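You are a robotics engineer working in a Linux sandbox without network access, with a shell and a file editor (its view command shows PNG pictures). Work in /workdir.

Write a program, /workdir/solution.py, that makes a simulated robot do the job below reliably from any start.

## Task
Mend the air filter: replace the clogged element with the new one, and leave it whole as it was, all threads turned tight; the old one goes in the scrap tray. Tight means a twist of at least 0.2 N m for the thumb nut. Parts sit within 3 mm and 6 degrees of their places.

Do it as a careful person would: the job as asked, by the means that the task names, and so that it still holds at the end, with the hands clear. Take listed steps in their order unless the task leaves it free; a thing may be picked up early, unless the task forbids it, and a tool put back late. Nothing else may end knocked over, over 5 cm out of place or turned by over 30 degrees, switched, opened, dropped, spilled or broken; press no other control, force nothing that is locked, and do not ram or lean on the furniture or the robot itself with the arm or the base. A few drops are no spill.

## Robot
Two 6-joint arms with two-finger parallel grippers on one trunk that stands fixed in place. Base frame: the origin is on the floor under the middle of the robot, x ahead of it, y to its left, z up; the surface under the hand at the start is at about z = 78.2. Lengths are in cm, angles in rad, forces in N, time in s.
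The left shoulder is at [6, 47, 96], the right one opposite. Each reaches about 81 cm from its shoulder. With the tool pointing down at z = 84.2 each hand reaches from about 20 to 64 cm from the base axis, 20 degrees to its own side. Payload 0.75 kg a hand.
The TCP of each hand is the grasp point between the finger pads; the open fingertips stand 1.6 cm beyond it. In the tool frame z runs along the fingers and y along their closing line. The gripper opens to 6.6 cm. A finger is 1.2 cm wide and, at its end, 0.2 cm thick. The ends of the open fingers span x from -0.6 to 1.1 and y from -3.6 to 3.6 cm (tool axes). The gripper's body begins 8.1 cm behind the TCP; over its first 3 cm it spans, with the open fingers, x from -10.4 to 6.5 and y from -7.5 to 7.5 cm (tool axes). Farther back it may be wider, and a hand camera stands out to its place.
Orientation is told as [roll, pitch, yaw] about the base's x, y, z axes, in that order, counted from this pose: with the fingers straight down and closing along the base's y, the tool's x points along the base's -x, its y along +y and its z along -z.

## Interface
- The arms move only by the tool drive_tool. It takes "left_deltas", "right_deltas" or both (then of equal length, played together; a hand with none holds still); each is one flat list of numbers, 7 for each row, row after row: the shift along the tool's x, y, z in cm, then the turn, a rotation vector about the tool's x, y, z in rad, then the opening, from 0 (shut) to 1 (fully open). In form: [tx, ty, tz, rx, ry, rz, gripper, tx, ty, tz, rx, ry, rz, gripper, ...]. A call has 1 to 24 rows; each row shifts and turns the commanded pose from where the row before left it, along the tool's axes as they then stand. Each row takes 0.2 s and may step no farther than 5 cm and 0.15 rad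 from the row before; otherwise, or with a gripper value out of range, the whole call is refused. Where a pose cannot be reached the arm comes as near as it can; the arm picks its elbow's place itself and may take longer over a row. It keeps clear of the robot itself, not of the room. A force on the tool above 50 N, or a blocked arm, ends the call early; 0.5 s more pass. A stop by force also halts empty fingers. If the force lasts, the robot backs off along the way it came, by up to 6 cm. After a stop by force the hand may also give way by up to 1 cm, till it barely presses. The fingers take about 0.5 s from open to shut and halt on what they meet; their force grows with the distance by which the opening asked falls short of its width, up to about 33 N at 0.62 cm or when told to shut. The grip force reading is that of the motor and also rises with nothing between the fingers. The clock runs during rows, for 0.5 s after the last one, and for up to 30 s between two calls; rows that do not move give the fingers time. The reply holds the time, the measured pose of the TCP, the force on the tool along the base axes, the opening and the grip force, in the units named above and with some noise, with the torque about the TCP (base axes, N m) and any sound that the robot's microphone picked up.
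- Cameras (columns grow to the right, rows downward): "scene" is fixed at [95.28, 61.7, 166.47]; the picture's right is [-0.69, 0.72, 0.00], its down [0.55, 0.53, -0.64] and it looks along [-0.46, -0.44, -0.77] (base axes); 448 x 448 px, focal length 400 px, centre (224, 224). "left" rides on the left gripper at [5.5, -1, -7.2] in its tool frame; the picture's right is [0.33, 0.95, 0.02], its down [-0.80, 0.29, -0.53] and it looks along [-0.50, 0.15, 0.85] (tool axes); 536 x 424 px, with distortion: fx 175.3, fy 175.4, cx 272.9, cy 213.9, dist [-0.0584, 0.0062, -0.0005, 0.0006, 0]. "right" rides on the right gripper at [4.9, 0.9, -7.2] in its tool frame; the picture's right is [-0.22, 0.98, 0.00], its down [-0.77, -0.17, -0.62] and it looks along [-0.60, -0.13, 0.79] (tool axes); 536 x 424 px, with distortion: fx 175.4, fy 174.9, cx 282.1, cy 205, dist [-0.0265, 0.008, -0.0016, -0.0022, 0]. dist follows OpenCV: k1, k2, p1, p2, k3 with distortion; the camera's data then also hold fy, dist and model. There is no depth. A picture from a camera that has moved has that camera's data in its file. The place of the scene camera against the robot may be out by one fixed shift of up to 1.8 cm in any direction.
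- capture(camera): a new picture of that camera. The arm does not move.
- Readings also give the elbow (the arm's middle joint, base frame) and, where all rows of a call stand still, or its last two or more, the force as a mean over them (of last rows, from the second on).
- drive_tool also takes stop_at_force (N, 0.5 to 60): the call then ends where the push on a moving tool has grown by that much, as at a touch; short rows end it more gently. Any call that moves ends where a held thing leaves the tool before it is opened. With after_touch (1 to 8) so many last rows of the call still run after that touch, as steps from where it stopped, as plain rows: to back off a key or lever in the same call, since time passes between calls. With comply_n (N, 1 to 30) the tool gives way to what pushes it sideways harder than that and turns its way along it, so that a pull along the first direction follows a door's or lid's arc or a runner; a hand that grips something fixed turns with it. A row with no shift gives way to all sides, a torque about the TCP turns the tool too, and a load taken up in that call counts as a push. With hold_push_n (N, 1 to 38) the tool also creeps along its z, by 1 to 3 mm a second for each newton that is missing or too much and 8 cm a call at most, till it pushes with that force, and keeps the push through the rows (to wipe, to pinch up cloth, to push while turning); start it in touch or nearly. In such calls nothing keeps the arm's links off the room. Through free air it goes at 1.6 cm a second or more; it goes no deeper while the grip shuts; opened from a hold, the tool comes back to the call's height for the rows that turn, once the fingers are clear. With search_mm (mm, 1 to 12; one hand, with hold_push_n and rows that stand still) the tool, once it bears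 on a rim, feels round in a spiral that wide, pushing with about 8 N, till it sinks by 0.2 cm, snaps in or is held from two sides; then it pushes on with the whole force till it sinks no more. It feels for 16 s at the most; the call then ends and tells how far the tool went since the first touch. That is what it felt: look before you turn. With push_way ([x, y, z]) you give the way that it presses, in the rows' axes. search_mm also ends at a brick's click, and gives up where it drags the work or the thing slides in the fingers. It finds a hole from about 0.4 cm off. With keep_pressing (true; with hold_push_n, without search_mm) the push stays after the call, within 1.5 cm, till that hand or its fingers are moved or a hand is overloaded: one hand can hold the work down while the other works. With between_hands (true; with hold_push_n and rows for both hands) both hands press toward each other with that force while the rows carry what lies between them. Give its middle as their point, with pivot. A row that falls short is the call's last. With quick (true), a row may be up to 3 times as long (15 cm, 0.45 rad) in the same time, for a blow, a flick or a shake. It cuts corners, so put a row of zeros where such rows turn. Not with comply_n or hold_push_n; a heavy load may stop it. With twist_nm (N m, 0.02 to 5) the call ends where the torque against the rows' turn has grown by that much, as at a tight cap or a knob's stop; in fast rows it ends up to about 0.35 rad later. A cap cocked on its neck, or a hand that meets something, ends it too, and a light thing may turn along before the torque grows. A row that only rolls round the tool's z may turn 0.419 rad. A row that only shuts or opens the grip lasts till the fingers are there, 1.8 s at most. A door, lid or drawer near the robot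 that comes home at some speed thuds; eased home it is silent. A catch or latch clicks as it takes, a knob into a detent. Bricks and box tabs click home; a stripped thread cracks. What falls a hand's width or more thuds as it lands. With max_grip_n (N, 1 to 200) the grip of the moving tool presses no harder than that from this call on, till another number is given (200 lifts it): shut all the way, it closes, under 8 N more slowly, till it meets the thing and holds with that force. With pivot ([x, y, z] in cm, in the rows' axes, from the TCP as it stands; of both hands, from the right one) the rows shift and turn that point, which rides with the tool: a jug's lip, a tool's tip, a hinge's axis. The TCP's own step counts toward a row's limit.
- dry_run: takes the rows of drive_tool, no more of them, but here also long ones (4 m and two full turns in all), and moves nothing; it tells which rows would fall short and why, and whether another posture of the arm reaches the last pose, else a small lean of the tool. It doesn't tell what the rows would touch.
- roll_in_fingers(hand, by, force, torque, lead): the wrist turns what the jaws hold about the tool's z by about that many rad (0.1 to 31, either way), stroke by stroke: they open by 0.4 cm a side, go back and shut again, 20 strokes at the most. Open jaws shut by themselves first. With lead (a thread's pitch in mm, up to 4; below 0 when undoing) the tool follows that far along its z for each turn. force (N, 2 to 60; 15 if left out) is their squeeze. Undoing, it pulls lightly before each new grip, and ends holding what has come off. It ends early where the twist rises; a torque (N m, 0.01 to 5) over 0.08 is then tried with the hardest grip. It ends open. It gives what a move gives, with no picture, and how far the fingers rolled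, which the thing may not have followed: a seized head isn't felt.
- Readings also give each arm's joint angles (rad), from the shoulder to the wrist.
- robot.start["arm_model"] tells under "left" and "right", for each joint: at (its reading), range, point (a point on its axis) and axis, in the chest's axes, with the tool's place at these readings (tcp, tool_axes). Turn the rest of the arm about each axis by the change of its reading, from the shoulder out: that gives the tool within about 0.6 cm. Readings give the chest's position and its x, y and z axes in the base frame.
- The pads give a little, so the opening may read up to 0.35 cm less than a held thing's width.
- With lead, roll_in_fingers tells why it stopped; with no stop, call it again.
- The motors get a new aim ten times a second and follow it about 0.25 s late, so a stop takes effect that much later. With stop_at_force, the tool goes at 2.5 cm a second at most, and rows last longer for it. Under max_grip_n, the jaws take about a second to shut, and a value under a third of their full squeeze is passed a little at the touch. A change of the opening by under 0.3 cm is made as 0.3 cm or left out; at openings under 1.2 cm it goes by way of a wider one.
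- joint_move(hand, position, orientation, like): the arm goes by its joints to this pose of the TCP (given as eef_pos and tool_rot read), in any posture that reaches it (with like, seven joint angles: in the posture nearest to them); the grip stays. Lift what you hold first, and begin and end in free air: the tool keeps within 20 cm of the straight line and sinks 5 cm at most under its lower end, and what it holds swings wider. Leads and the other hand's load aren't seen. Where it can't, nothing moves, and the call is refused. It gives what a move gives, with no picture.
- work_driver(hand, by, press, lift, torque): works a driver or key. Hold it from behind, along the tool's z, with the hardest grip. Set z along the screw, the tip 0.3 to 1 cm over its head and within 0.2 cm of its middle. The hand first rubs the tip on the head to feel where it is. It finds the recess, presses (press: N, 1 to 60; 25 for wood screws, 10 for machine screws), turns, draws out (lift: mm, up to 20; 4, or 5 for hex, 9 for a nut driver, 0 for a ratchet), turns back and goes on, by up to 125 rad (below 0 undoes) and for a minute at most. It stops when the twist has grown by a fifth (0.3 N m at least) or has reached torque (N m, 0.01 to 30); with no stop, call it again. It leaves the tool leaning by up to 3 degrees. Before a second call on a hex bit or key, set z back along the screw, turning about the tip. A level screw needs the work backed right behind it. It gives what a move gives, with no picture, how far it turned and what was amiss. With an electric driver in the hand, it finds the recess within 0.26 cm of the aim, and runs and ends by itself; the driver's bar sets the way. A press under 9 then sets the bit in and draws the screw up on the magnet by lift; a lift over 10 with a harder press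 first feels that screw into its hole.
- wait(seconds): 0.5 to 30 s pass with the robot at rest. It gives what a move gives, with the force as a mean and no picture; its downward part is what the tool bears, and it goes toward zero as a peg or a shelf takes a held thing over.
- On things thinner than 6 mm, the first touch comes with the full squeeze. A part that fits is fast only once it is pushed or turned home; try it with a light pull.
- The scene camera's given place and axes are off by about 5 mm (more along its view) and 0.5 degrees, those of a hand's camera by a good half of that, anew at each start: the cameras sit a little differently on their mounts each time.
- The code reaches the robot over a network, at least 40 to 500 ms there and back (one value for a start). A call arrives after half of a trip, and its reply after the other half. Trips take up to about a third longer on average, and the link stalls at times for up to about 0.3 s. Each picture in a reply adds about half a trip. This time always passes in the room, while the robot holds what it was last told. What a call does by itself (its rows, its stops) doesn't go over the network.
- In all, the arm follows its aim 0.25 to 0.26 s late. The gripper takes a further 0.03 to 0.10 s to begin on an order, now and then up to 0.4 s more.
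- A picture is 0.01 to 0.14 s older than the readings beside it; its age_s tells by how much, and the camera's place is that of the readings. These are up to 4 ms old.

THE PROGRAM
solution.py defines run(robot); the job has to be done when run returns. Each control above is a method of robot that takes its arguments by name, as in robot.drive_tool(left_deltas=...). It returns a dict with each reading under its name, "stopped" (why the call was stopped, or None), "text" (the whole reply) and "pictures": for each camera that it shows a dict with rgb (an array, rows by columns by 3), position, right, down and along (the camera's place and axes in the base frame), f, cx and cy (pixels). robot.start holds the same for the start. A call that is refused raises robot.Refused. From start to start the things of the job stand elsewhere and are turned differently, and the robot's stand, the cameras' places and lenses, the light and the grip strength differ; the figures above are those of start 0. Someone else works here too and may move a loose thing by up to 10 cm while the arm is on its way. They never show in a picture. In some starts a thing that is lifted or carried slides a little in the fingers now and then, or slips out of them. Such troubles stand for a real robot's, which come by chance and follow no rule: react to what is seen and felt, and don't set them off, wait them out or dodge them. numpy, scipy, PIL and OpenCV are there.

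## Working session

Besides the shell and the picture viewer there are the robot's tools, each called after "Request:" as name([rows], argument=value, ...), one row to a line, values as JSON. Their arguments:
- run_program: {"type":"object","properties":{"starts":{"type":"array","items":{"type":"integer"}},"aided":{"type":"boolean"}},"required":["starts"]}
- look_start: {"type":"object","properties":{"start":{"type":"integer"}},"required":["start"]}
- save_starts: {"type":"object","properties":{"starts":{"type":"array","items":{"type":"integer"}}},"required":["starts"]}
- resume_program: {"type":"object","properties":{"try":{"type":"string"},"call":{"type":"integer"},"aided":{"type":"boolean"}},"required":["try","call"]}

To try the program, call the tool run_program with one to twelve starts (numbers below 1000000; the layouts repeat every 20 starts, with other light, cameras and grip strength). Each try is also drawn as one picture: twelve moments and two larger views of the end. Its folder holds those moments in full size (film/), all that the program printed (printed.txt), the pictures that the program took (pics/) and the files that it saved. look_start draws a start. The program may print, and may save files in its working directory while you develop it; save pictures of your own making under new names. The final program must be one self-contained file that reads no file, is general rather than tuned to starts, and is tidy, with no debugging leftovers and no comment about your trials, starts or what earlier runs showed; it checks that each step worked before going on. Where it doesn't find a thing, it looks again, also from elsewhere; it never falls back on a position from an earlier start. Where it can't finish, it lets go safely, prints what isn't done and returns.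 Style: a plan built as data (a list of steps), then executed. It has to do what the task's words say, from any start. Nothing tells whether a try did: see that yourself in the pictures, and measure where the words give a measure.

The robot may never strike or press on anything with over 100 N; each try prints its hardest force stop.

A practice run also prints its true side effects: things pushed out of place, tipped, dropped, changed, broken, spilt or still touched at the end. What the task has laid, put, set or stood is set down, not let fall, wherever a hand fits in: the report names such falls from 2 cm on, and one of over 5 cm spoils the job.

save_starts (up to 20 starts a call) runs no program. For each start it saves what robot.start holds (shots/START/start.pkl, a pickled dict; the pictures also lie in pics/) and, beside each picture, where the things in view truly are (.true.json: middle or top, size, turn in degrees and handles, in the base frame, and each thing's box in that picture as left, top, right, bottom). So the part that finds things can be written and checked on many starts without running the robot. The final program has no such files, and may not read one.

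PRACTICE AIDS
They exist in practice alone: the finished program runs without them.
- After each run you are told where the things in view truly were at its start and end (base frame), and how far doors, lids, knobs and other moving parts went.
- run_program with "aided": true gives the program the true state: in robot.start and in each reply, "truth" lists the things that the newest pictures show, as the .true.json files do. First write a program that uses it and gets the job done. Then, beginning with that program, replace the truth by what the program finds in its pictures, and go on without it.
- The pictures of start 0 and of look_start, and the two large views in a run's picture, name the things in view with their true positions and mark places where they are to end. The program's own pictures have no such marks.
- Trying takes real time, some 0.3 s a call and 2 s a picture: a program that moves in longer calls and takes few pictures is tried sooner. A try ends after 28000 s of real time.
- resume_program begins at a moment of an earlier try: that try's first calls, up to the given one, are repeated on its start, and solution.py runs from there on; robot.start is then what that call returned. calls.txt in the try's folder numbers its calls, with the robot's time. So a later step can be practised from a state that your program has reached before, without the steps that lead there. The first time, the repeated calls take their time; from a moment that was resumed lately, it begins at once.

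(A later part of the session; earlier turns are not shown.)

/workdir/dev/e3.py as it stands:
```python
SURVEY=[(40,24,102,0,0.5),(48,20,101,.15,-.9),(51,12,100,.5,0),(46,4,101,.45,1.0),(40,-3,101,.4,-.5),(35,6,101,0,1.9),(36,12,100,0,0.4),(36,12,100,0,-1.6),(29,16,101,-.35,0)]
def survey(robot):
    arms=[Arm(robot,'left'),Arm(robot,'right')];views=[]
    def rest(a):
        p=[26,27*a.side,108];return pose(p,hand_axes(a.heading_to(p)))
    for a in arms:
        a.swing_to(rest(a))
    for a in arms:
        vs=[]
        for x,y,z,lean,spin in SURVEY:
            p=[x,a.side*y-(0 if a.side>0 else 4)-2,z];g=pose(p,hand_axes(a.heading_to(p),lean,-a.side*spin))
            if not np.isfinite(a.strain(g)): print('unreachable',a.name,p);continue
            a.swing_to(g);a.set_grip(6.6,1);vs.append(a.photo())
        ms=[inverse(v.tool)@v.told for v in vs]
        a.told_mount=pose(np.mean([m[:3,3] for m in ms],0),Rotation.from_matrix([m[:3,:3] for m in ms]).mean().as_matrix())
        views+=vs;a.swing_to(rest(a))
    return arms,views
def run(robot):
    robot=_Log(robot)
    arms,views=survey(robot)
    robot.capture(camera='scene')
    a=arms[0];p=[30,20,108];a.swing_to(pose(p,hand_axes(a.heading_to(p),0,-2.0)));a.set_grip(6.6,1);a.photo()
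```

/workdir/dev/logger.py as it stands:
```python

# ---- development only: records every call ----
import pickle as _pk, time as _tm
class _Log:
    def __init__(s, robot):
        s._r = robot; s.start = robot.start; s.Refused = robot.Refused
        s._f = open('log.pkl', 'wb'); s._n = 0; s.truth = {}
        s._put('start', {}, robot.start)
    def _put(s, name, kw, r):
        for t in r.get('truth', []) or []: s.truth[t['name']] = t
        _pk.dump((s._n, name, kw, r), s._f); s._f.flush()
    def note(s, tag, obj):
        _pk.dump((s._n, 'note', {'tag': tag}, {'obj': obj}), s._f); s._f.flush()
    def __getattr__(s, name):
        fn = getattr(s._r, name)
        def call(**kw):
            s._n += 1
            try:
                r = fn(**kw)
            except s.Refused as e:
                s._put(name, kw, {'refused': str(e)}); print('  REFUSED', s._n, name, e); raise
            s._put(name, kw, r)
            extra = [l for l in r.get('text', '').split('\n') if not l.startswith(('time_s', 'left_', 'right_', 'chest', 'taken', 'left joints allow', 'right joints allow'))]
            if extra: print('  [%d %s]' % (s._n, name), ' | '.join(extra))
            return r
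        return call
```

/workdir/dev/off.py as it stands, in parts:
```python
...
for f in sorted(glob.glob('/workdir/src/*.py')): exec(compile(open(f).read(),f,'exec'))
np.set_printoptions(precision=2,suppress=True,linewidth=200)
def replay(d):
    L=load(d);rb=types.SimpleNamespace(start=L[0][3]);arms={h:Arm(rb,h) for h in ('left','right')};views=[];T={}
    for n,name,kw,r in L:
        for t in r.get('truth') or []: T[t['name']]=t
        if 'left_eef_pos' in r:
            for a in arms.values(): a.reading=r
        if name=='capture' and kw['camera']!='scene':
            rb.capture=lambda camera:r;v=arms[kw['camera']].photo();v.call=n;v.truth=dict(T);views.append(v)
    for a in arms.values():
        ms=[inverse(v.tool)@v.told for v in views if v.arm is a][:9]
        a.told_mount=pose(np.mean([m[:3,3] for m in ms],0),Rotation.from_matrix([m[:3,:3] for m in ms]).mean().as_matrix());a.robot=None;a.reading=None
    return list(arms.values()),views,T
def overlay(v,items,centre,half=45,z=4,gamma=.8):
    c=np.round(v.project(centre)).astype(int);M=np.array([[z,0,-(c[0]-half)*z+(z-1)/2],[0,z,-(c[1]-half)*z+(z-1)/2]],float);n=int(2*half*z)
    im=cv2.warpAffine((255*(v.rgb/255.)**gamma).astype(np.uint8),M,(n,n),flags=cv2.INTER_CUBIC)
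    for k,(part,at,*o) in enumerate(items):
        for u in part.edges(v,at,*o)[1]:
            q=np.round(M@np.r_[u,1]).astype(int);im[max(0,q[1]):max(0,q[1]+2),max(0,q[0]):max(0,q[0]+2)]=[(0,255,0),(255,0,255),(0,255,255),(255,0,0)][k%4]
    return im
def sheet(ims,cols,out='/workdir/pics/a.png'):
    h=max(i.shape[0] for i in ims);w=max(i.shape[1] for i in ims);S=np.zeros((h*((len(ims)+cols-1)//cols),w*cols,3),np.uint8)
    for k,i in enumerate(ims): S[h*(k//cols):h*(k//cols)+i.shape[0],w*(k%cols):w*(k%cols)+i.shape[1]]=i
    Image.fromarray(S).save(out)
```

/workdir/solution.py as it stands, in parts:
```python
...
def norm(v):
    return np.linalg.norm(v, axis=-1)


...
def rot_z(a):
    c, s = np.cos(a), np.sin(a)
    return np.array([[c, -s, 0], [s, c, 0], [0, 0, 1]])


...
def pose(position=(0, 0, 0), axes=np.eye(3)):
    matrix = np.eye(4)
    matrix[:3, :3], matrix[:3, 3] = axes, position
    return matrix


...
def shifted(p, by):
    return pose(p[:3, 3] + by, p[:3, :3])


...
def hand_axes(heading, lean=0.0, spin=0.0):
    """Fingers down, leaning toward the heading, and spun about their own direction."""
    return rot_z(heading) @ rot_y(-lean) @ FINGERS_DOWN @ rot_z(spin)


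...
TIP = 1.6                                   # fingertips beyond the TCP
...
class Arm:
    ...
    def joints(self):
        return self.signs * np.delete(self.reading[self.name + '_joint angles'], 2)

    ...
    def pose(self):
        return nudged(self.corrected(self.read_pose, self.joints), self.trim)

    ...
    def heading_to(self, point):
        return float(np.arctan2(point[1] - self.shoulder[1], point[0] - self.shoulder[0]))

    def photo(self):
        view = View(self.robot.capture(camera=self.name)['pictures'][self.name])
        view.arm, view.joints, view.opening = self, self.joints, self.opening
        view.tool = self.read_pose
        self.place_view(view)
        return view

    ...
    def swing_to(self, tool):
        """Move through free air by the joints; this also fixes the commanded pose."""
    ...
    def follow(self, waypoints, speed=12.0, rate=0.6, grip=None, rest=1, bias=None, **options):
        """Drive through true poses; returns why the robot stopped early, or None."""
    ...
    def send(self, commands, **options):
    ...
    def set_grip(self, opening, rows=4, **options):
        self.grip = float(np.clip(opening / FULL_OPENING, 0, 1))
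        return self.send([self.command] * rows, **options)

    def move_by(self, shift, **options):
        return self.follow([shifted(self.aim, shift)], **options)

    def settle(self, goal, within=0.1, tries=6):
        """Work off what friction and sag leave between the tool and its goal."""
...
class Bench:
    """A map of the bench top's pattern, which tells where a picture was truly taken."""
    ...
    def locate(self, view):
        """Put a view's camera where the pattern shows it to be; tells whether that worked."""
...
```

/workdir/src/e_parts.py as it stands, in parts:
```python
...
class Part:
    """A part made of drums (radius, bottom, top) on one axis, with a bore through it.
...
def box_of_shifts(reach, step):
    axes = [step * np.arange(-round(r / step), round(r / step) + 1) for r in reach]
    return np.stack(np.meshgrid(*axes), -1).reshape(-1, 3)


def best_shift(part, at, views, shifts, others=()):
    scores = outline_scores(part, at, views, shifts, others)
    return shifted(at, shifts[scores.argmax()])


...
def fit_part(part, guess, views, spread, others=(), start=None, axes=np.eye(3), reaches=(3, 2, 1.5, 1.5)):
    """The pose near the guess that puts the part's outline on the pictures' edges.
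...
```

View /workdir/pics/a.png

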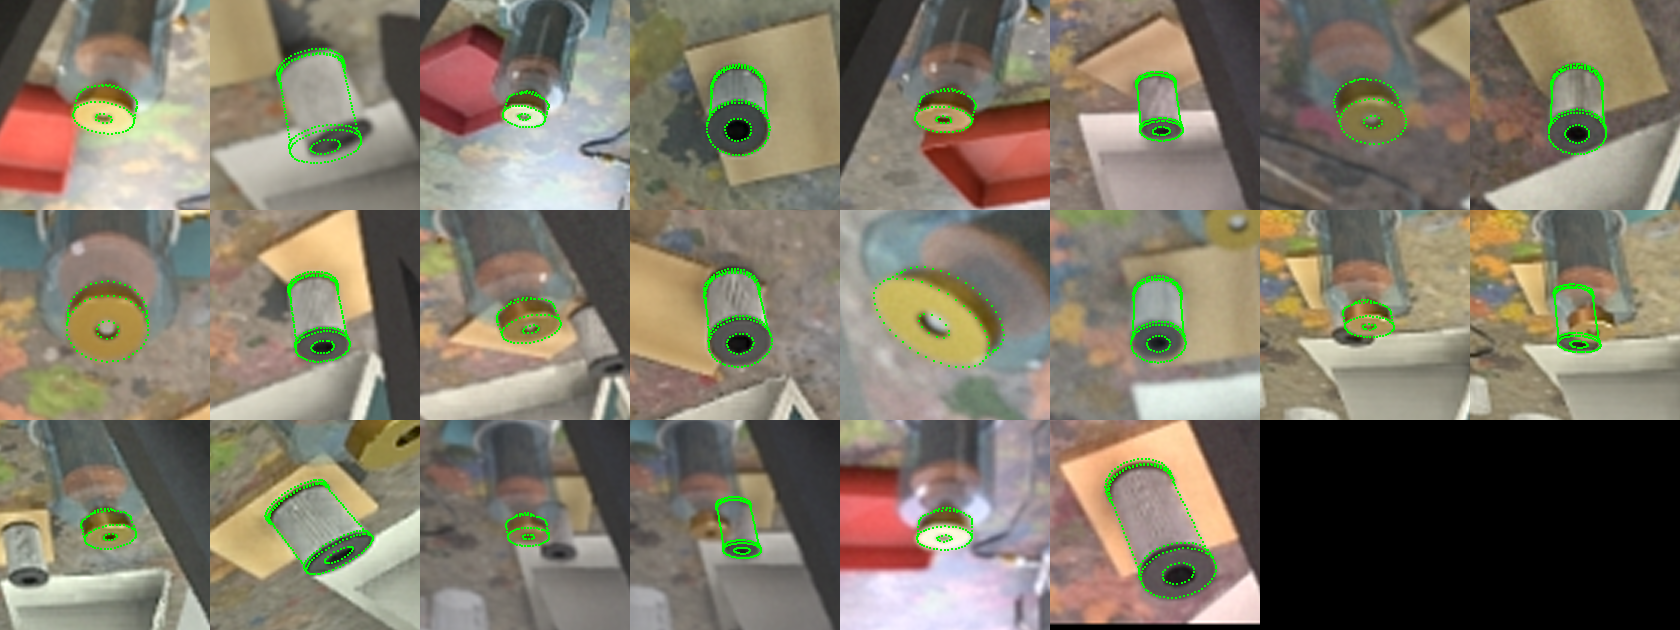

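View /workdir/pics/b.png

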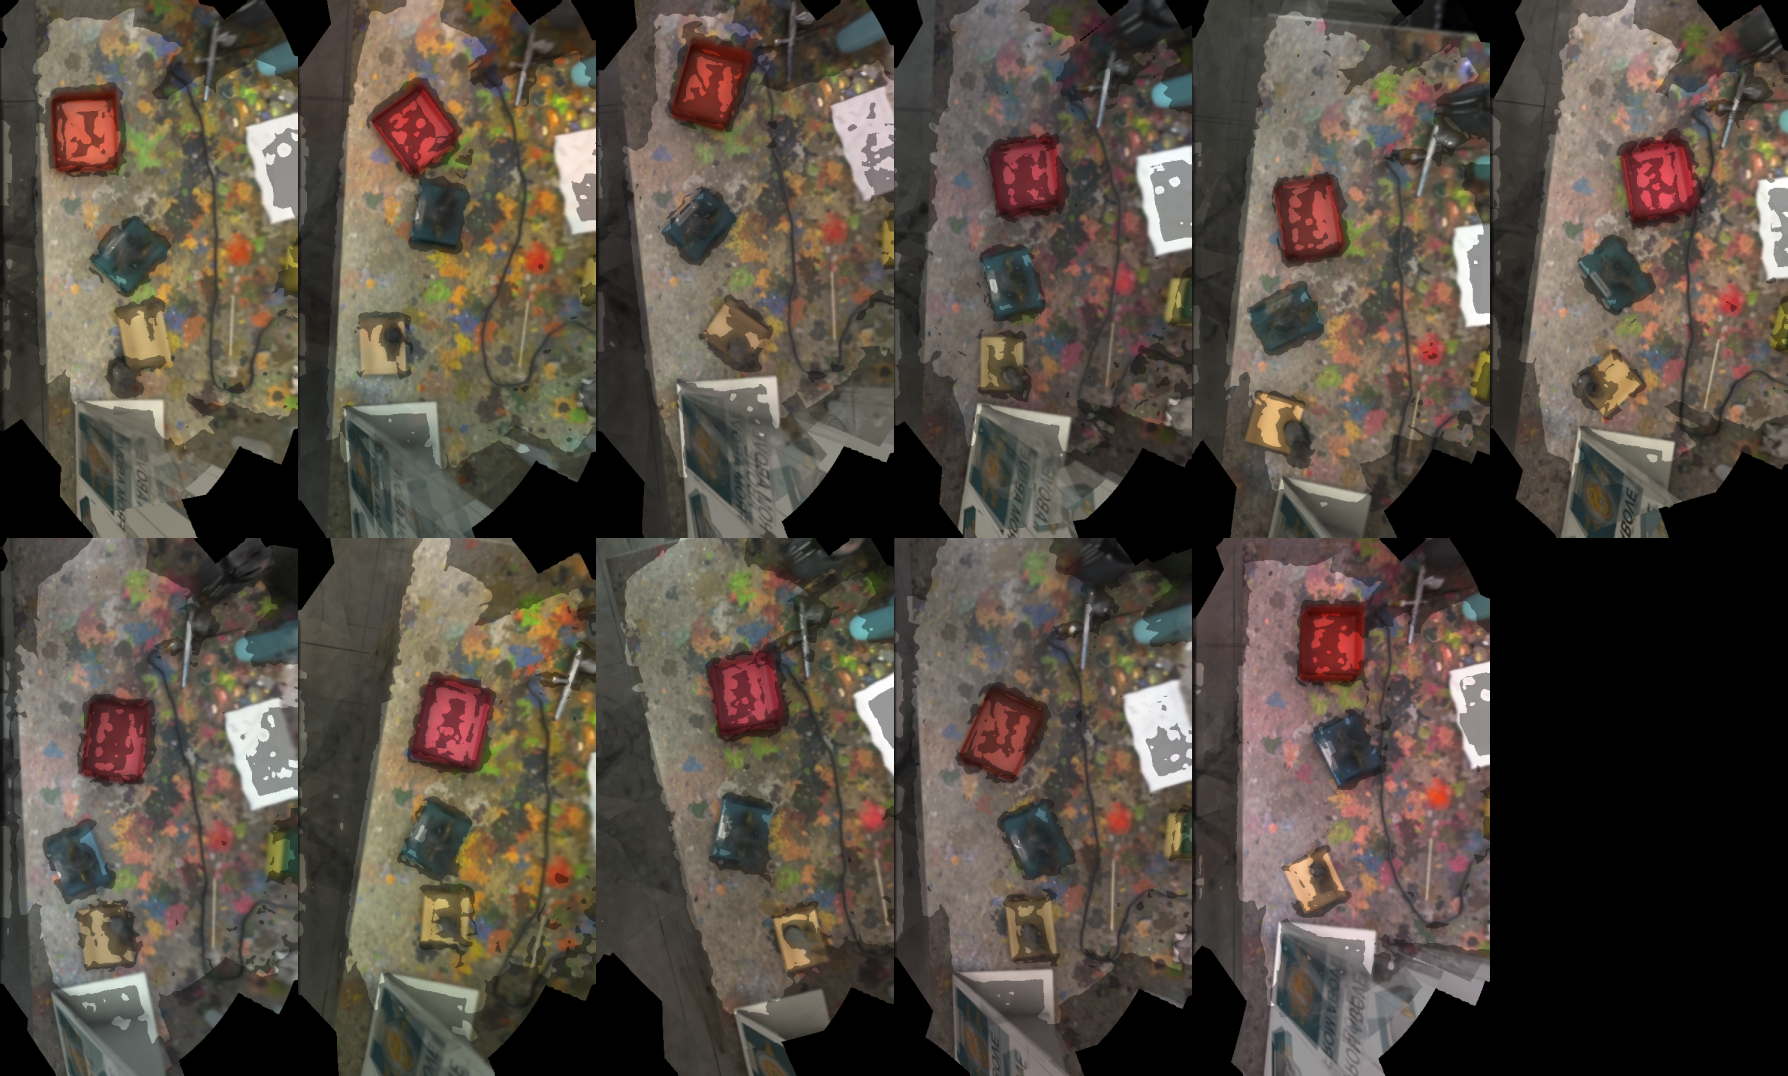

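```bash
cd /workdir && sed -n '1,/a.swing_to(rest(a))$/p' /dev/null; python3 - <<'EOF'
s=open('dev/e3.py').read()
open('dev/e4.py','w').write(s[:s.index('def run')]+'''
np.set_printoptions(precision=2,suppress=True,linewidth=200)
def run(robot):
    robot=_Log(robot)
    arms,views=survey(robot);b=Bench();b.survey(views,arms);T=robot.truth
    for a in arms: a.aim=a.pose
    nut=Part('thumb nut',[(.75,0,.6),(1.46,.6,1.5)],.38)
    g=pose(np.array(T[nut.name]['centre'])-[0,0,nut.height/2])
    nut.pose,sz=fit_part(nut,g,views,[1,1,1,.001,.001,.001,.03],start=best_shift(nut,g,views,box_of_shifts((.6,.6,.45),.15)));nut.scale*=sz;s=nut.scale
    off=nut.middle-T[nut.name]['centre'];print('scale',s,'off',off)
    c=nut.pose[:3,3];a,o=sorted(arms,key=lambda a:norm(a.shoulder-c))
    def show(tag,a=a,names=('thumb nut','air filter base')):
        r=a.reading;p=a.pose
        print(tag,'t',r['time_s'],'p',p[:3,3]-[c[0],c[1],b.height],'tilt',np.degrees(p[:2,2]),'spin %.2f'%a.joints[5],'F',r[a.name+'_ft_force'],'tw %.2f'%a.twist,'w',a.opening,r[a.name+'_gripper_force'],[(T[n]['centre'],T[n]['yaw'],T[n]['tilt']) for n in names])
    def look(a):
        v=a.photo();ok=b.locate(v)
        if hasattr(v,'stats'): print('   loc',a.name,ok,v.stats[:2],v.stats[2]*[1,1,1,57,57,57])
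        return v
    h=o.heading_to(c);o.swing_to(pose(c+rot_z(h)@[-16,0,10],hand_axes(h,.5)));o.follow([pose(c+rot_z(h)@[-9,0,-3],hand_axes(h,.8))]);look(o)
    h=a.heading_to(c);G=pose(c+[0,0,nut.height-1.15+TIP],hand_axes(h,0,2.6))
    a.swing_to(shifted(G,[0,0,7]));a.follow([shifted(G,[0,0,2])]);show('above');a.settle(shifted(G,[0,0,2]));look(a);show('settled')
    a.move_by([0,0,-2],speed=3);show('down');a.settle(G);look(a);show('settled')
    a.set_grip(0);look(a);look(o);show('shut')
    for k in [.05]*6+[.4]*3+[1.2]*3:
        a.send([a.command@pose(axes=rot_z(-k))]*2);a.photo();show('roll')
    for k in range(5):
        a.reading=robot.roll_in_fingers(hand=a.name,by=-6.28,lead=-2);a.photo();look(o);show('rif')
        if 'come off' in a.reading['text'] or 'came off' in a.reading['text']: break
''')
EOF
cat src/*.py dev/logger.py dev/e4.py > solution.py
```

```text
(no output)
```

Request:
run_program(starts=[25], aided=true)

```text
start 25: the program ran to its end; ended at 444 s after 109 calls; force stops 0; side effects: af base is still touched; af bowl is still touched; af nut was turned back after it was tightened; picture: runs/008_start25/film.png
truly, at the start (base frame, cm): air filter base middle [34.3, 11.6, 84.6], turned -112.0 degrees; new element middle [42.0, 24.1, 81.9], turned 45.0 degrees; element retainer middle [34.3, 11.6, 88.1], turned -112.0 degrees; filter bowl middle [34.3, 11.6, 85.9], turned -112.0 degrees; thumb nut middle [34.3, 11.6, 90.2], turned -86.0 degrees; clogged element middle [34.3, 11.6, 84.8], turned -112.0 degrees; scrap top [41.4, -13.0, 79.0], turned -83.0 degrees; scrap tray middle [41.4, -13.0, 80.2], turned -83.0 degrees; spares board middle [39.6, 26.9, 79.1], turned -98.0 degrees; air filter leaflet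 middle [42.5, 57.6, 92.2], turned -102.0 degrees; used cotton swab middle [62.2, 21.5, 78.8], turned -89.0 degrees; airbrush needle stop middle [56.0, -27.4, 79.2], turned to 0.0 degrees (shut 0.0, open 360.0); mixing cup middle [62.0, 44.0, 80.6], turned -70.0 degrees
truly, at the end (base frame, cm): air filter base middle [33.1, 11.7, 84.6], turned -102.0 degrees; new element middle [42.0, 24.1, 81.9], turned 45.0 degrees; element retainer middle [33.1, 11.7, 88.1], turned -102.0 degrees; filter bowl middle [33.2, 11.7, 85.9], turned 60.0 degrees; thumb nut middle [33.1, 11.7, 90.3], turned -161.0 degrees; clogged element middle [33.1, 11.7, 84.8], turned -102.0 degrees; scrap top [41.4, -13.0, 79.0], turned -83.0 degrees; spares board middle [39.6, 26.9, 79.1], turned -98.0 degrees; scrap tray middle [41.4, -13.0, 80.2], turned -83.0 degrees; used cotton swab middle [62.2, 21.5, 78.8], turned -89.0 degrees; air hose middle [65.5, 12.0, 79.5]; airbrush needle stop middle [56.0, -27.4, 79.2], turned to 0.0 degrees (shut 0.0, open 360.0); sponge middle [76.5, 10.3, 80.2]; mixing cup middle [62.0, 44.0, 80.6], turned -70.0 degrees
truly, parts that move: airbrush needle stop turns from 0 (shut) to 360 (open) degrees: 0 at the start, 0 to 0 on the way, 0 at the end; airbrush air button slides from 0 (shut) to 2 (open) mm: -0 at the start, -0 to -0 on the way, -0 at the end; airbrush paint lever turns from 0 (shut) to 22 (open) degrees: -0 at the start, -0 to -0 on the way, -0 at the end
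4  0.02 12.71] tilt [ 0.07 -0.16] spin 1.91 F [0.0, 1.0, 7.5] tw -0.11 w 2.71 32.8 [([34.3, 11.6, 90.2], -48.0, 0), ([34.3, 11.6, 84.6], -112.0, 0)]
roll t 115.5 p [ 0.04  0.02 12.72] tilt [ 0.19 -0.16] spin 1.52 F [0.9, 0.8, 7.9] tw -0.44 w 2.71 32.5 [([34.3, 11.6, 90.2], -25.0, 0), ([34.3, 11.6, 84.6], -112.0, 0)]
roll t 117.5 p [-0.01 -0.01 12.74] tilt [0.69 0.41] spin 1.15 F [-2.9, 7.4, 7.1] tw -1.32 w 2.71 32.2 [([34.3, 11.6, 90.2], -5.0, 0), ([34.3, 11.6, 84.6], -112.0, 0)]
roll t 120.0 p [-0.87 -0.14 12.77] tilt [-0.63  0.59] spin -0.09 F [-4.9, 5.2, 12.3] tw -0.13 w 2.64 32.9 [([33.2, 11.6, 90.3], 59.0, 1), ([33.2, 11.7, 84.7], -102.0, 1)]
roll t 122.3 p [-0.68  0.09 12.84] tilt [-0.72  0.56] spin -1.29 F [-5.5, 6.1, 11.4] tw -0.14 w 2.64 33.0 [([33.4, 11.6, 90.3], 127.0, 1), ([33.2, 11.6, 84.7], -102.0, 1)]
roll t 124.6 p [-0.72  0.17 12.86] tilt [-0.92  0.69] spin -2.50 F [-7.8, 7.5, 12.8] tw -0.10 w 2.64 33.1 [([33.5, 11.6, 90.4], -164.0, 2), ([33.3, 11.6, 84.7], -102.0, 2)]
  [95 roll_in_fingers] fingers rolled: -1.763 | strokes: 3
   loc right True (46, 36) [-0.11 -0.18  0.09  0.25  0.1   0.02]
rif t 197.0 p [-1.15  0.49 11.08] tilt [-1.88 -0.29] spin -2.44 F [1.1, -2.3, -0.7] tw 0.04 w 6.6 0.1 [([33.1, 11.7, 90.3], -162.0, 0), ([33.1, 11.7, 84.6], -102.0, 0)]
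  [98 roll_in_fingers] fingers rolled: -1.885 | strokes: 4
   loc right True (45, 34) [-0.11 -0.2   0.06  0.36 -0.    0.01]
rif t 267.6 p [-0.95 -0.05  9.39] tilt [-2.37 -1.3 ] spin -3.06 F [-0.4, -0.1, 0.4] tw 0.02 w 6.6 0.1 [([33.1, 11.7, 90.3], -162.0, 0), ([33.1, 11.7, 84.6], -102.0, 0)]
  [101 roll_in_fingers] fingers rolled: -2.827 | strokes: 4
   loc right True (46, 35) [-0.1  -0.2   0.08  0.32  0.08  0.05]
rif t 338.4 p [-0.92 -0.2   9.09] tilt [-3.  -1.7] spin -3.05 F [-0.1, -0.8, 0.3] tw 0.06 w 6.6 0.2 [([33.1, 11.7, 90.3], -162.0, 0), ([33.1, 11.7, 84.6], -102.0, 0)]
  [104 roll_in_fingers] fingers rolled: -2.827 | strokes: 4
   loc right True (46, 37) [-0.11 -0.2   0.06  0.37  0.    0.04]
rif t 406.7 p [-0.96  0.    7.33] tilt [-3.56 -1.45] spin -3.05 F [0.1, 0.0, 0.7] tw -0.01 w 6.6 0.1 [([33.1, 11.7, 90.3], -161.0, 0), ([33.1, 11.7, 84.6], -102.0, 0)]
  [107 roll_in_fingers] fingers rolled: 0.0 | strokes: 0 | stopped: the grip shut on nothing
   loc right True (45, 33) [-0.1  -0.2   0.08  0.34  0.08  0.06]
rif t 442.2 p [-0.58  0.01  5.85] tilt [-3.99 -2.39] spin -3.06 F [2.9, -3.8, 3.5] tw 0.05 w 5.61 16.4 [([33.1, 11.7, 90.3], -161.0, 0), ([33.1, 11.7, 84.6], -102.0, 0)]
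```

```bash
cd /workdir; cat runs/008*/printed.txt | head -34
```

```text
scale 0.9399413334058329 off [ 0.14 -0.42 -0.18]
   loc right True (47, 42) [-0.07 -0.22  0.08  0.3   0.2   0.17]
above t 93.3 p [ 0.07  0.03 14.88] tilt [ 0.21 -0.09] spin 2.60 F [1.2, 0.6, 1.6] tw -0.01 w 6.6 0.0 [([34.3, 11.6, 90.2], -86.0, 0), ([34.3, 11.6, 84.6], -112.0, 0)]
   loc left True (147, 126) [-0.02  0.02 -0.01 -0.12  0.02 -0.05]
settled t 94.5 p [-0.07 -0.01 14.59] tilt [ 0.01 -0.13] spin 2.60 F [0.1, 0.1, 1.6] tw -0.05 w 6.6 0.1 [([34.3, 11.6, 90.2], -86.0, 0), ([34.3, 11.6, 84.6], -112.0, 0)]
down t 97.1 p [-0.04 -0.04 12.76] tilt [ 0.06 -0.37] spin 2.60 F [1.4, -0.1, 2.6] tw -0.02 w 6.6 0.1 [([34.3, 11.6, 90.2], -86.0, 0), ([34.3, 11.6, 84.6], -112.0, 0)]
   loc left True (126, 100) [-0.05  0.03 -0.01 -0.08 -0.06 -0.04]
settled t 97.1 p [-0.04 -0.04 12.76] tilt [ 0.06 -0.37] spin 2.60 F [1.4, -0.1, 2.6] tw -0.02 w 6.6 0.1 [([34.3, 11.6, 90.2], -86.0, 0), ([34.3, 11.6, 84.6], -112.0, 0)]
   loc left True (158, 132) [-0.06  0.02  0.01 -0.06 -0.05 -0.04]
   loc right True (48, 42) [-0.06 -0.21  0.09  0.27  0.21  0.18]
shut t 99.7 p [ 0.04  0.03 12.7 ] tilt [ 0.04 -0.12] spin 2.60 F [0.4, 1.1, 3.4] tw -0.02 w 2.71 32.7 [([34.3, 11.6, 90.2], -87.0, 0), ([34.3, 11.6, 84.6], -112.0, 0)]
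roll t 102.5 p [ 0.04  0.03 12.7 ] tilt [ 0.12 -0.1 ] spin 2.56 F [0.5, 1.0, 5.8] tw -0.13 w 2.71 33.4 [([34.3, 11.6, 90.2], -85.0, 0), ([34.3, 11.6, 84.6], -112.0, 0)]
roll t 104.5 p [ 0.04  0.03 12.71] tilt [ 0.05 -0.14] spin 2.52 F [-1.7, 3.2, 4.1] tw -0.09 w 2.71 33.2 [([34.3, 11.6, 90.2], -82.0, 0), ([34.3, 11.6, 84.6], -112.0, 0)]
roll t 106.4 p [ 0.04  0.03 12.71] tilt [ 0.05 -0.11] spin 2.46 F [-2.9, 3.3, 5.2] tw -0.13 w 2.71 33.3 [([34.3, 11.6, 90.2], -79.0, 0), ([34.3, 11.6, 84.6], -112.0, 0)]
roll t 108.2 p [ 0.04  0.03 12.71] tilt [ 0.06 -0.11] spin 2.41 F [0.3, 0.8, 7.0] tw -0.11 w 2.71 33.1 [([34.3, 11.6, 90.2], -76.0, 0), ([34.3, 11.6, 84.6], -112.0, 0)]
roll t 110.0 p [ 0.04  0.03 12.71] tilt [ 0.08 -0.09] spin 2.36 F [0.9, 1.4, 8.1] tw -0.09 w 2.71 33.7 [([34.3, 11.6, 90.2], -73.0, 0), ([34.3, 11.6, 84.6], -112.0, 0)]
roll t 111.9 p [ 0.04  0.03 12.71] tilt [ 0.03 -0.13] spin 2.31 F [1.1, 1.4, 7.3] tw -0.12 w 2.71 33.2 [([34.3, 11.6, 90.2], -71.0, 0), ([34.3, 11.6, 84.6], -112.0, 0)]
roll t 113.7 p [ 0.04  0.02 12.71] tilt [ 0.07 -0.16] spin 1.91 F [0.0, 1.0, 7.5] tw -0.11 w 2.71 32.8 [([34.3, 11.6, 90.2], -48.0, 0), ([34.3, 11.6, 84.6], -112.0, 0)]
roll t 115.5 p [ 0.04  0.02 12.72] tilt [ 0.19 -0.16] spin 1.52 F [0.9, 0.8, 7.9] tw -0.44 w 2.71 32.5 [([34.3, 11.6, 90.2], -25.0, 0), ([34.3, 11.6, 84.6], -112.0, 0)]
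roll t 117.5 p [-0.01 -0.01 12.74] tilt [0.69 0.41] spin 1.15 F [-2.9, 7.4, 7.1] tw -1.32 w 2.71 32.2 [([34.3, 11.6, 90.2], -5.0, 0), ([34.3, 11.6, 84.6], -112.0, 0)]
roll t 120.0 p [-0.87 -0.14 12.77] tilt [-0.63  0.59] spin -0.09 F [-4.9, 5.2, 12.3] tw -0.13 w 2.64 32.9 [([33.2, 11.6, 90.3], 59.0, 1), ([33.2, 11.7, 84.7], -102.0, 1)]
roll t 122.3 p [-0.68  0.09 12.84] tilt [-0.72  0.56] spin -1.29 F [-5.5, 6.1, 11.4] tw -0.14 w 2.64 33.0 [([33.4, 11.6, 90.3], 127.0, 1), ([33.2, 11.6, 84.7], -102.0, 1)]
roll t 124.6 p [-0.72  0.17 12.86] tilt [-0.92  0.69] spin -2.50 F [-7.8, 7.5, 12.8] tw -0.10 w 2.64 33.1 [([33.5, 11.6, 90.4], -164.0, 2), ([33.3, 11.6, 84.7], -102.0, 2)]
  [95 roll_in_fingers] fingers rolled: -1.763 | strokes: 3
   loc right True (46, 36) [-0.11 -0.18  0.09  0.25  0.1   0.02]
rif t 197.0 p [-1.15  0.49 11.08] tilt [-1.88 -0.29] spin -2.44 F [1.1, -2.3, -0.7] tw 0.04 w 6.6 0.1 [([33.1, 11.7, 90.3], -162.0, 0), ([33.1, 11.7, 84.6], -102.0, 0)]
  [98 roll_in_fingers] fingers rolled: -1.885 | strokes: 4
   loc right True (45, 34) [-0.11 -0.2   0.06  0.36 -0.    0.01]
rif t 267.6 p [-0.95 -0.05  9.39] tilt [-2.37 -1.3 ] spin -3.06 F [-0.4, -0.1, 0.4] tw 0.02 w 6.6 0.1 [([33.1, 11.7, 90.3], -162.0, 0), ([33.1, 11.7, 84.6], -102.0, 0)]
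  [101 roll_in_fingers] fingers rolled: -2.827 | strokes: 4
   loc right True (46, 35) [-0.1  -0.2   0.08  0.32  0.08  0.05]
rif t 338.4 p [-0.92 -0.2   9.09] tilt [-3.  -1.7] spin -3.05 F [-0.1, -0.8, 0.3] tw 0.06 w 6.6 0.2 [([33.1, 11.7, 90.3], -162.0, 0), ([33.1, 11.7, 84.6], -102.0, 0)]
  [104 roll_in_fingers] fingers rolled: -2.827 | strokes: 4
   loc right True (46, 37) [-0.11 -0.2   0.06  0.37  0.    0.04]
```

```bash
cd /workdir && ls -la . src dev runs && wc -l src/*.py dev/*.py && cat src/a_geom.py src/b_view.py
```

```text
.:
total 72
drwxr-xr-x  8 agent agent  4096 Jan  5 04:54 .
drwxr-xr-x 22 root  root   4096 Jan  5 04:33 ..
drwxr-xr-x  2 agent agent  4096 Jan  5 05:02 dev
drwxr-xr-x  2 agent agent  4096 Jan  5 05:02 pics
drwxr-xr-x 20 agent agent  4096 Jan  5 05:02 runs
drwxr-xr-x 22 agent agent  4096 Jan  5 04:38 shots
-rw-r--r--  1 agent agent 38015 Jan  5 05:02 solution.py
drwxr-xr-x  2 agent agent  4096 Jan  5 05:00 src
drwxr-xr-x  3 agent agent  4096 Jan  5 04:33 start0

dev:
total 6756
drwxr-xr-x 2 agent agent    4096 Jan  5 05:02 .
drwxr-xr-x 8 agent agent    4096 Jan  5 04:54 ..
-rw-r--r-- 1 agent agent     590 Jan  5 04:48 an0.py
-rw-r--r-- 1 agent agent    2388 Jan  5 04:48 an1.py
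-rw-r--r-- 1 agent agent    1582 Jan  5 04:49 an2.py
-rw-r--r-- 1 agent agent     920 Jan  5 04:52 an3.py
-rw-r--r-- 1 agent agent    1405 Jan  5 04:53 an4.py
-rw-r--r-- 1 agent agent    1289 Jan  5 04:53 an5.py
-rw-r--r-- 1 agent agent    5212 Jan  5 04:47 ba0.py
-rw-r--r-- 1 agent agent    1096 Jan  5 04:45 e1.py
-rw-r--r-- 1 agent agent     851 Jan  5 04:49 e2.py
-rw-r--r-- 1 agent agent    1159 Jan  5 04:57 e3.py
-rw-r--r-- 1 agent agent    2881 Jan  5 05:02 e4.py
-rw-r--r-- 1 agent agent    1137 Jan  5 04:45 exp0.py
-rw-r--r-- 1 agent agent 6819422 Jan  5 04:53 fm.pkl
-rw-r--r-- 1 agent agent    1036 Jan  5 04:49 kin0.py
-rw-r--r-- 1 agent agent     204 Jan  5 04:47 ld.py
-rw-r--r-- 1 agent agent    1168 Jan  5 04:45 logger.py
-rw-r--r-- 1 agent agent     727 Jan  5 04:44 mont.py
-rw-r--r-- 1 agent agent    1849 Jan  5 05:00 off.py
-rw-r--r-- 1 agent agent     582 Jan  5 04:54 t1.py
-rw-r--r-- 1 agent agent    1932 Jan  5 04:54 t2.py
-rw-r--r-- 1 agent agent     676 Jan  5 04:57 t3.py
-rw-r--r-- 1 agent agent    1136 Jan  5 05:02 t4.py

runs:
total 80
drwxr-xr-x 20 agent agent 4096 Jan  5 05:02 .
drwxr-xr-x  8 agent agent 4096 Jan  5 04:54 ..
drwxr-xr-x  3 agent agent 4096 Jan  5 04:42 002_start17
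drwxr-xr-x  4 agent agent 4096 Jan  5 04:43 003_start0
drwxr-xr-x  4 agent agent 4096 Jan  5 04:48 004_start0
drwxr-xr-x  4 agent agent 4096 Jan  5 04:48 004_start3
drwxr-xr-x  4 agent agent 4096 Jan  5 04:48 004_start7
drwxr-xr-x  4 agent agent 4096 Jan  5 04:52 005_start3
drwxr-xr-x  4 agent agent 4096 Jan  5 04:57 006_start17
drwxr-xr-x  4 agent agent 4096 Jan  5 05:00 007_start20
drwxr-xr-x  4 agent agent 4096 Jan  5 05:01 007_start21
drwxr-xr-x  4 agent agent 4096 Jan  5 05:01 007_start22
drwxr-xr-x  4 agent agent 4096 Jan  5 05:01 007_start23
drwxr-xr-x  4 agent agent 4096 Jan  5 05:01 007_start24
drwxr-xr-x  4 agent agent 4096 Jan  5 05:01 007_start25
drwxr-xr-x  4 agent agent 4096 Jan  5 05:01 007_start26
drwxr-xr-x  4 agent agent 4096 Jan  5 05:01 007_start27
drwxr-xr-x  4 agent agent 4096 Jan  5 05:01 007_start28
drwxr-xr-x  4 agent agent 4096 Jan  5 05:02 007_start29
drwxr-xr-x  4 agent agent 4096 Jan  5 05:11 008_start25

src:
total 52
drwxr-xr-x 2 agent agent  4096 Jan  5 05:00 .
drwxr-xr-x 8 agent agent  4096 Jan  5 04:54 ..
-rw-r--r-- 1 agent agent  2604 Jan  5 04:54 a_geom.py
-rw-r--r-- 1 agent agent  3520 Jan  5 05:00 b_view.py
-rw-r--r-- 1 agent agent  8942 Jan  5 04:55 c_arm.py
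-rw-r--r-- 1 agent agent 10707 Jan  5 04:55 d_bench.py
-rw-r--r-- 1 agent agent  8193 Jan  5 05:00 e_parts.py
  105 src/a_geom.py
   75 src/b_view.py
  196 src/c_arm.py
  207 src/d_bench.py
  177 src/e_parts.py
   10 dev/an0.py
   39 dev/an1.py
   26 dev/an2.py
   19 dev/an3.py
   22 dev/an4.py
   20 dev/an5.py
   86 dev/ba0.py
   17 dev/e1.py
   17 dev/e2.py
   22 dev/e3.py
   45 dev/e4.py
   26 dev/exp0.py
   16 dev/kin0.py
    8 dev/ld.py
   26 dev/logger.py
   17 dev/mont.py
   29 dev/off.py
    9 dev/t1.py
   33 dev/t2.py
    8 dev/t3.py
   15 dev/t4.py
 1270 total
"""Replace the clogged element of an air filter with two soft, imprecise arms.

The hand cameras first map the bench top, which calibrates both arms.  The parts are
then located by fitting their outlines, and the steps of PLAN are carried out and checked
one by one.  Lengths are in cm, angles in rad; poses are 4 x 4 matrices in the base frame.
"""
import itertools

import cv2
import numpy as np
from scipy.optimize import least_squares
from scipy.spatial.transform import Rotation

UP = np.array([0.0, 0.0, 1.0])


class Failure(Exception):
    """A step did not work."""


# ---------------------------------------------------------------- geometry

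def unit(v):
    return v / (np.linalg.norm(v, axis=-1, keepdims=True) + 1e-12)


def norm(v):
    return np.linalg.norm(v, axis=-1)


def angle_between(a, b):
    return float(np.arccos(np.clip(a @ b, -1, 1)))


def rot_x(a):
    c, s = np.cos(a), np.sin(a)
    return np.array([[1, 0, 0], [0, c, -s], [0, s, c]])


def rot_y(a):
    c, s = np.cos(a), np.sin(a)
    return np.array([[c, 0, s], [0, 1, 0], [-s, 0, c]])


def rot_z(a):
    c, s = np.cos(a), np.sin(a)
    return np.array([[c, -s, 0], [s, c, 0], [0, 0, 1]])


def turn(vector):
    return cv2.Rodrigues(np.array(vector, float))[0]


def turn_vector(matrix):
    return Rotation.from_matrix(matrix).as_rotvec()


def turn_onto(a, b):
    """The shortest turn that takes the direction a to the direction b."""
    across = np.cross(a, b)
    if norm(across) < 1e-9:
        across = np.cross(a, [0.6, 0.8, 0.0])
    return turn(unit(across) * angle_between(a, b))


def pose(position=(0, 0, 0), axes=np.eye(3)):
    matrix = np.eye(4)
    matrix[:3, :3], matrix[:3, 3] = axes, position
    return matrix


def inverse(p):
    return pose(-p[:3, :3].T @ p[:3, 3], p[:3, :3].T)


def apply(p, points):
    return np.asarray(points, float) @ p[:3, :3].T + p[:3, 3]


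def shifted(p, by):
    return pose(p[:3, 3] + by, p[:3, :3])


def blend(a, b, share):
    swing = turn_vector(a[:3, :3].T @ b[:3, :3])
    return pose(a[:3, 3] + share * (b[:3, 3] - a[:3, 3]), a[:3, :3] @ turn(share * swing))


def gap(a, b):
    """Shift and turn (base axes) that lead from pose a to pose b."""
    return np.r_[b[:3, 3] - a[:3, 3], turn_vector(b[:3, :3] @ a[:3, :3].T)]


def nudged(p, by):
    return pose(p[:3, 3] + by[:3], turn(by[3:]) @ p[:3, :3])


FINGERS_DOWN = np.diag([-1.0, 1.0, -1.0])


def hand_axes(heading, lean=0.0, spin=0.0):
    """Fingers down, leaning toward the heading, and spun about their own direction."""
    return rot_z(heading) @ rot_y(-lean) @ FINGERS_DOWN @ rot_z(spin)


# ---------------------------------------------------------------- pictures

# Convex pieces of one finger in tool axes, with y counted outward from its pad.
FINGER = [np.array(piece) for piece in (
    [(-0.6, 0.15, 1.75), (0.7, 0.0, 1.75), (0.7, 0.25, 1.75), (2.3, 0.45, -3.95), (2.3, 2.1, -3.95),
     (-1.85, 0.4, -4.45), (-1.85, 2.0, -4.45)],
    [(2.4, 0.3, -4.2), (2.85, 0.2, -4.7), (2.85, 2.35, -4.7), (2.4, 2.35, -4.2), (3.1, 2.3, -5.6),
     (2.3, 0.4, -8.1), (2.3, 2.8, -8.1), (-1.2, 0.4, -8.1), (-1.2, 2.8, -8.1), (-1.85, 0.4, -4.45)])]


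class View:
    """A picture with its camera; a hand's view also knows its arm's state."""

    def __init__(self, picture):
        self.rgb = np.ascontiguousarray(picture['rgb'])
        self.image = cv2.GaussianBlur(self.rgb.astype(np.float32), (0, 0), 0.6)
        self.focal = np.array([picture['f'], picture.get('fy', picture['f'])])
        self.centre = np.array([picture['cx'], picture['cy']]) - 0.5
        self.lens = np.array(picture.get('dist', np.zeros(5)), float)[:4]
        axes = np.array([picture['right'], picture['down'], picture['along']]).T
        self.told = pose(picture['position'], Rotation.from_matrix(axes).as_matrix())
        self.pose = self.told.copy()
        self.clear = np.ones(self.rgb.shape[:2], np.uint8)
        self.arm = self.joints = self.tool = self.opening = self.field = None

    @property
    def eye(self):
        return self.pose[:3, 3]

    def directions(self, points):
        return unit(apply(inverse(self.pose), points))

    def pixels_of(self, local):
        depth = np.maximum(local[..., 2], np.hypot(local[..., 0], local[..., 1]) / 5 + 1e-6)
        x, y = local[..., 0] / depth, local[..., 1] / depth
        k1, k2, p1, p2 = self.lens
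        r = np.minimum(x * x + y * y, 4.5)
        swell = 1 + k1 * r + k2 * r * r
        bent = np.stack([x * swell + 2 * p1 * x * y + p2 * (r + 2 * x * x),
                         y * swell + p1 * (r + 2 * y * y) + 2 * p2 * x * y], -1)
        return np.where(local[..., 2:] > 0, bent * self.focal + self.centre, -1e3)

    def project(self, points):
        return self.pixels_of(apply(inverse(self.pose), points))

    def sees(self, pixels):
        return sample(self.clear, pixels, cv2.INTER_NEAREST) > 0

    def mask_fingers(self, mount, margin):
        covered = np.zeros_like(self.clear)
        shares = np.linspace(0, 1, 6)[:, None, None, None]
        for piece, side in itertools.product(FINGER, (1, -1)):
            corners = (piece + [0, self.opening / 2, 0]) * [1, side, 1]
            points = (corners[:, None] * shares + corners[None] * (1 - shares)).reshape(-1, 3)
            local = apply(inverse(mount), points)
            outline = self.pixels_of(local[local[:, 2] > 0.05]).round().astype(np.int32)
            cv2.fillConvexPoly(covered, cv2.convexHull(outline), 1)
        covered[[0, -1]] = covered[:, [0, -1]] = 1
        self.clear = 1 - cv2.dilate(covered, disc(margin))


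def disc(radius):
    size = 2 * int(round(radius)) + 1
    return cv2.getStructuringElement(cv2.MORPH_ELLIPSE, (size, size))


def sample(image, pixels, mode=cv2.INTER_LINEAR):
    """The image's values at an array of pixels of any shape; zero outside."""
    count = pixels.size // 2
    grid = np.zeros((count // 1024 + 1, 1024, 2), np.float32)
    grid.reshape(-1, 2)[:count] = pixels.reshape(-1, 2)
    values = cv2.remap(image, grid, None, mode).reshape((-1,) + image.shape[2:])
    return values[:count].reshape(pixels.shape[:-1] + image.shape[2:])
```

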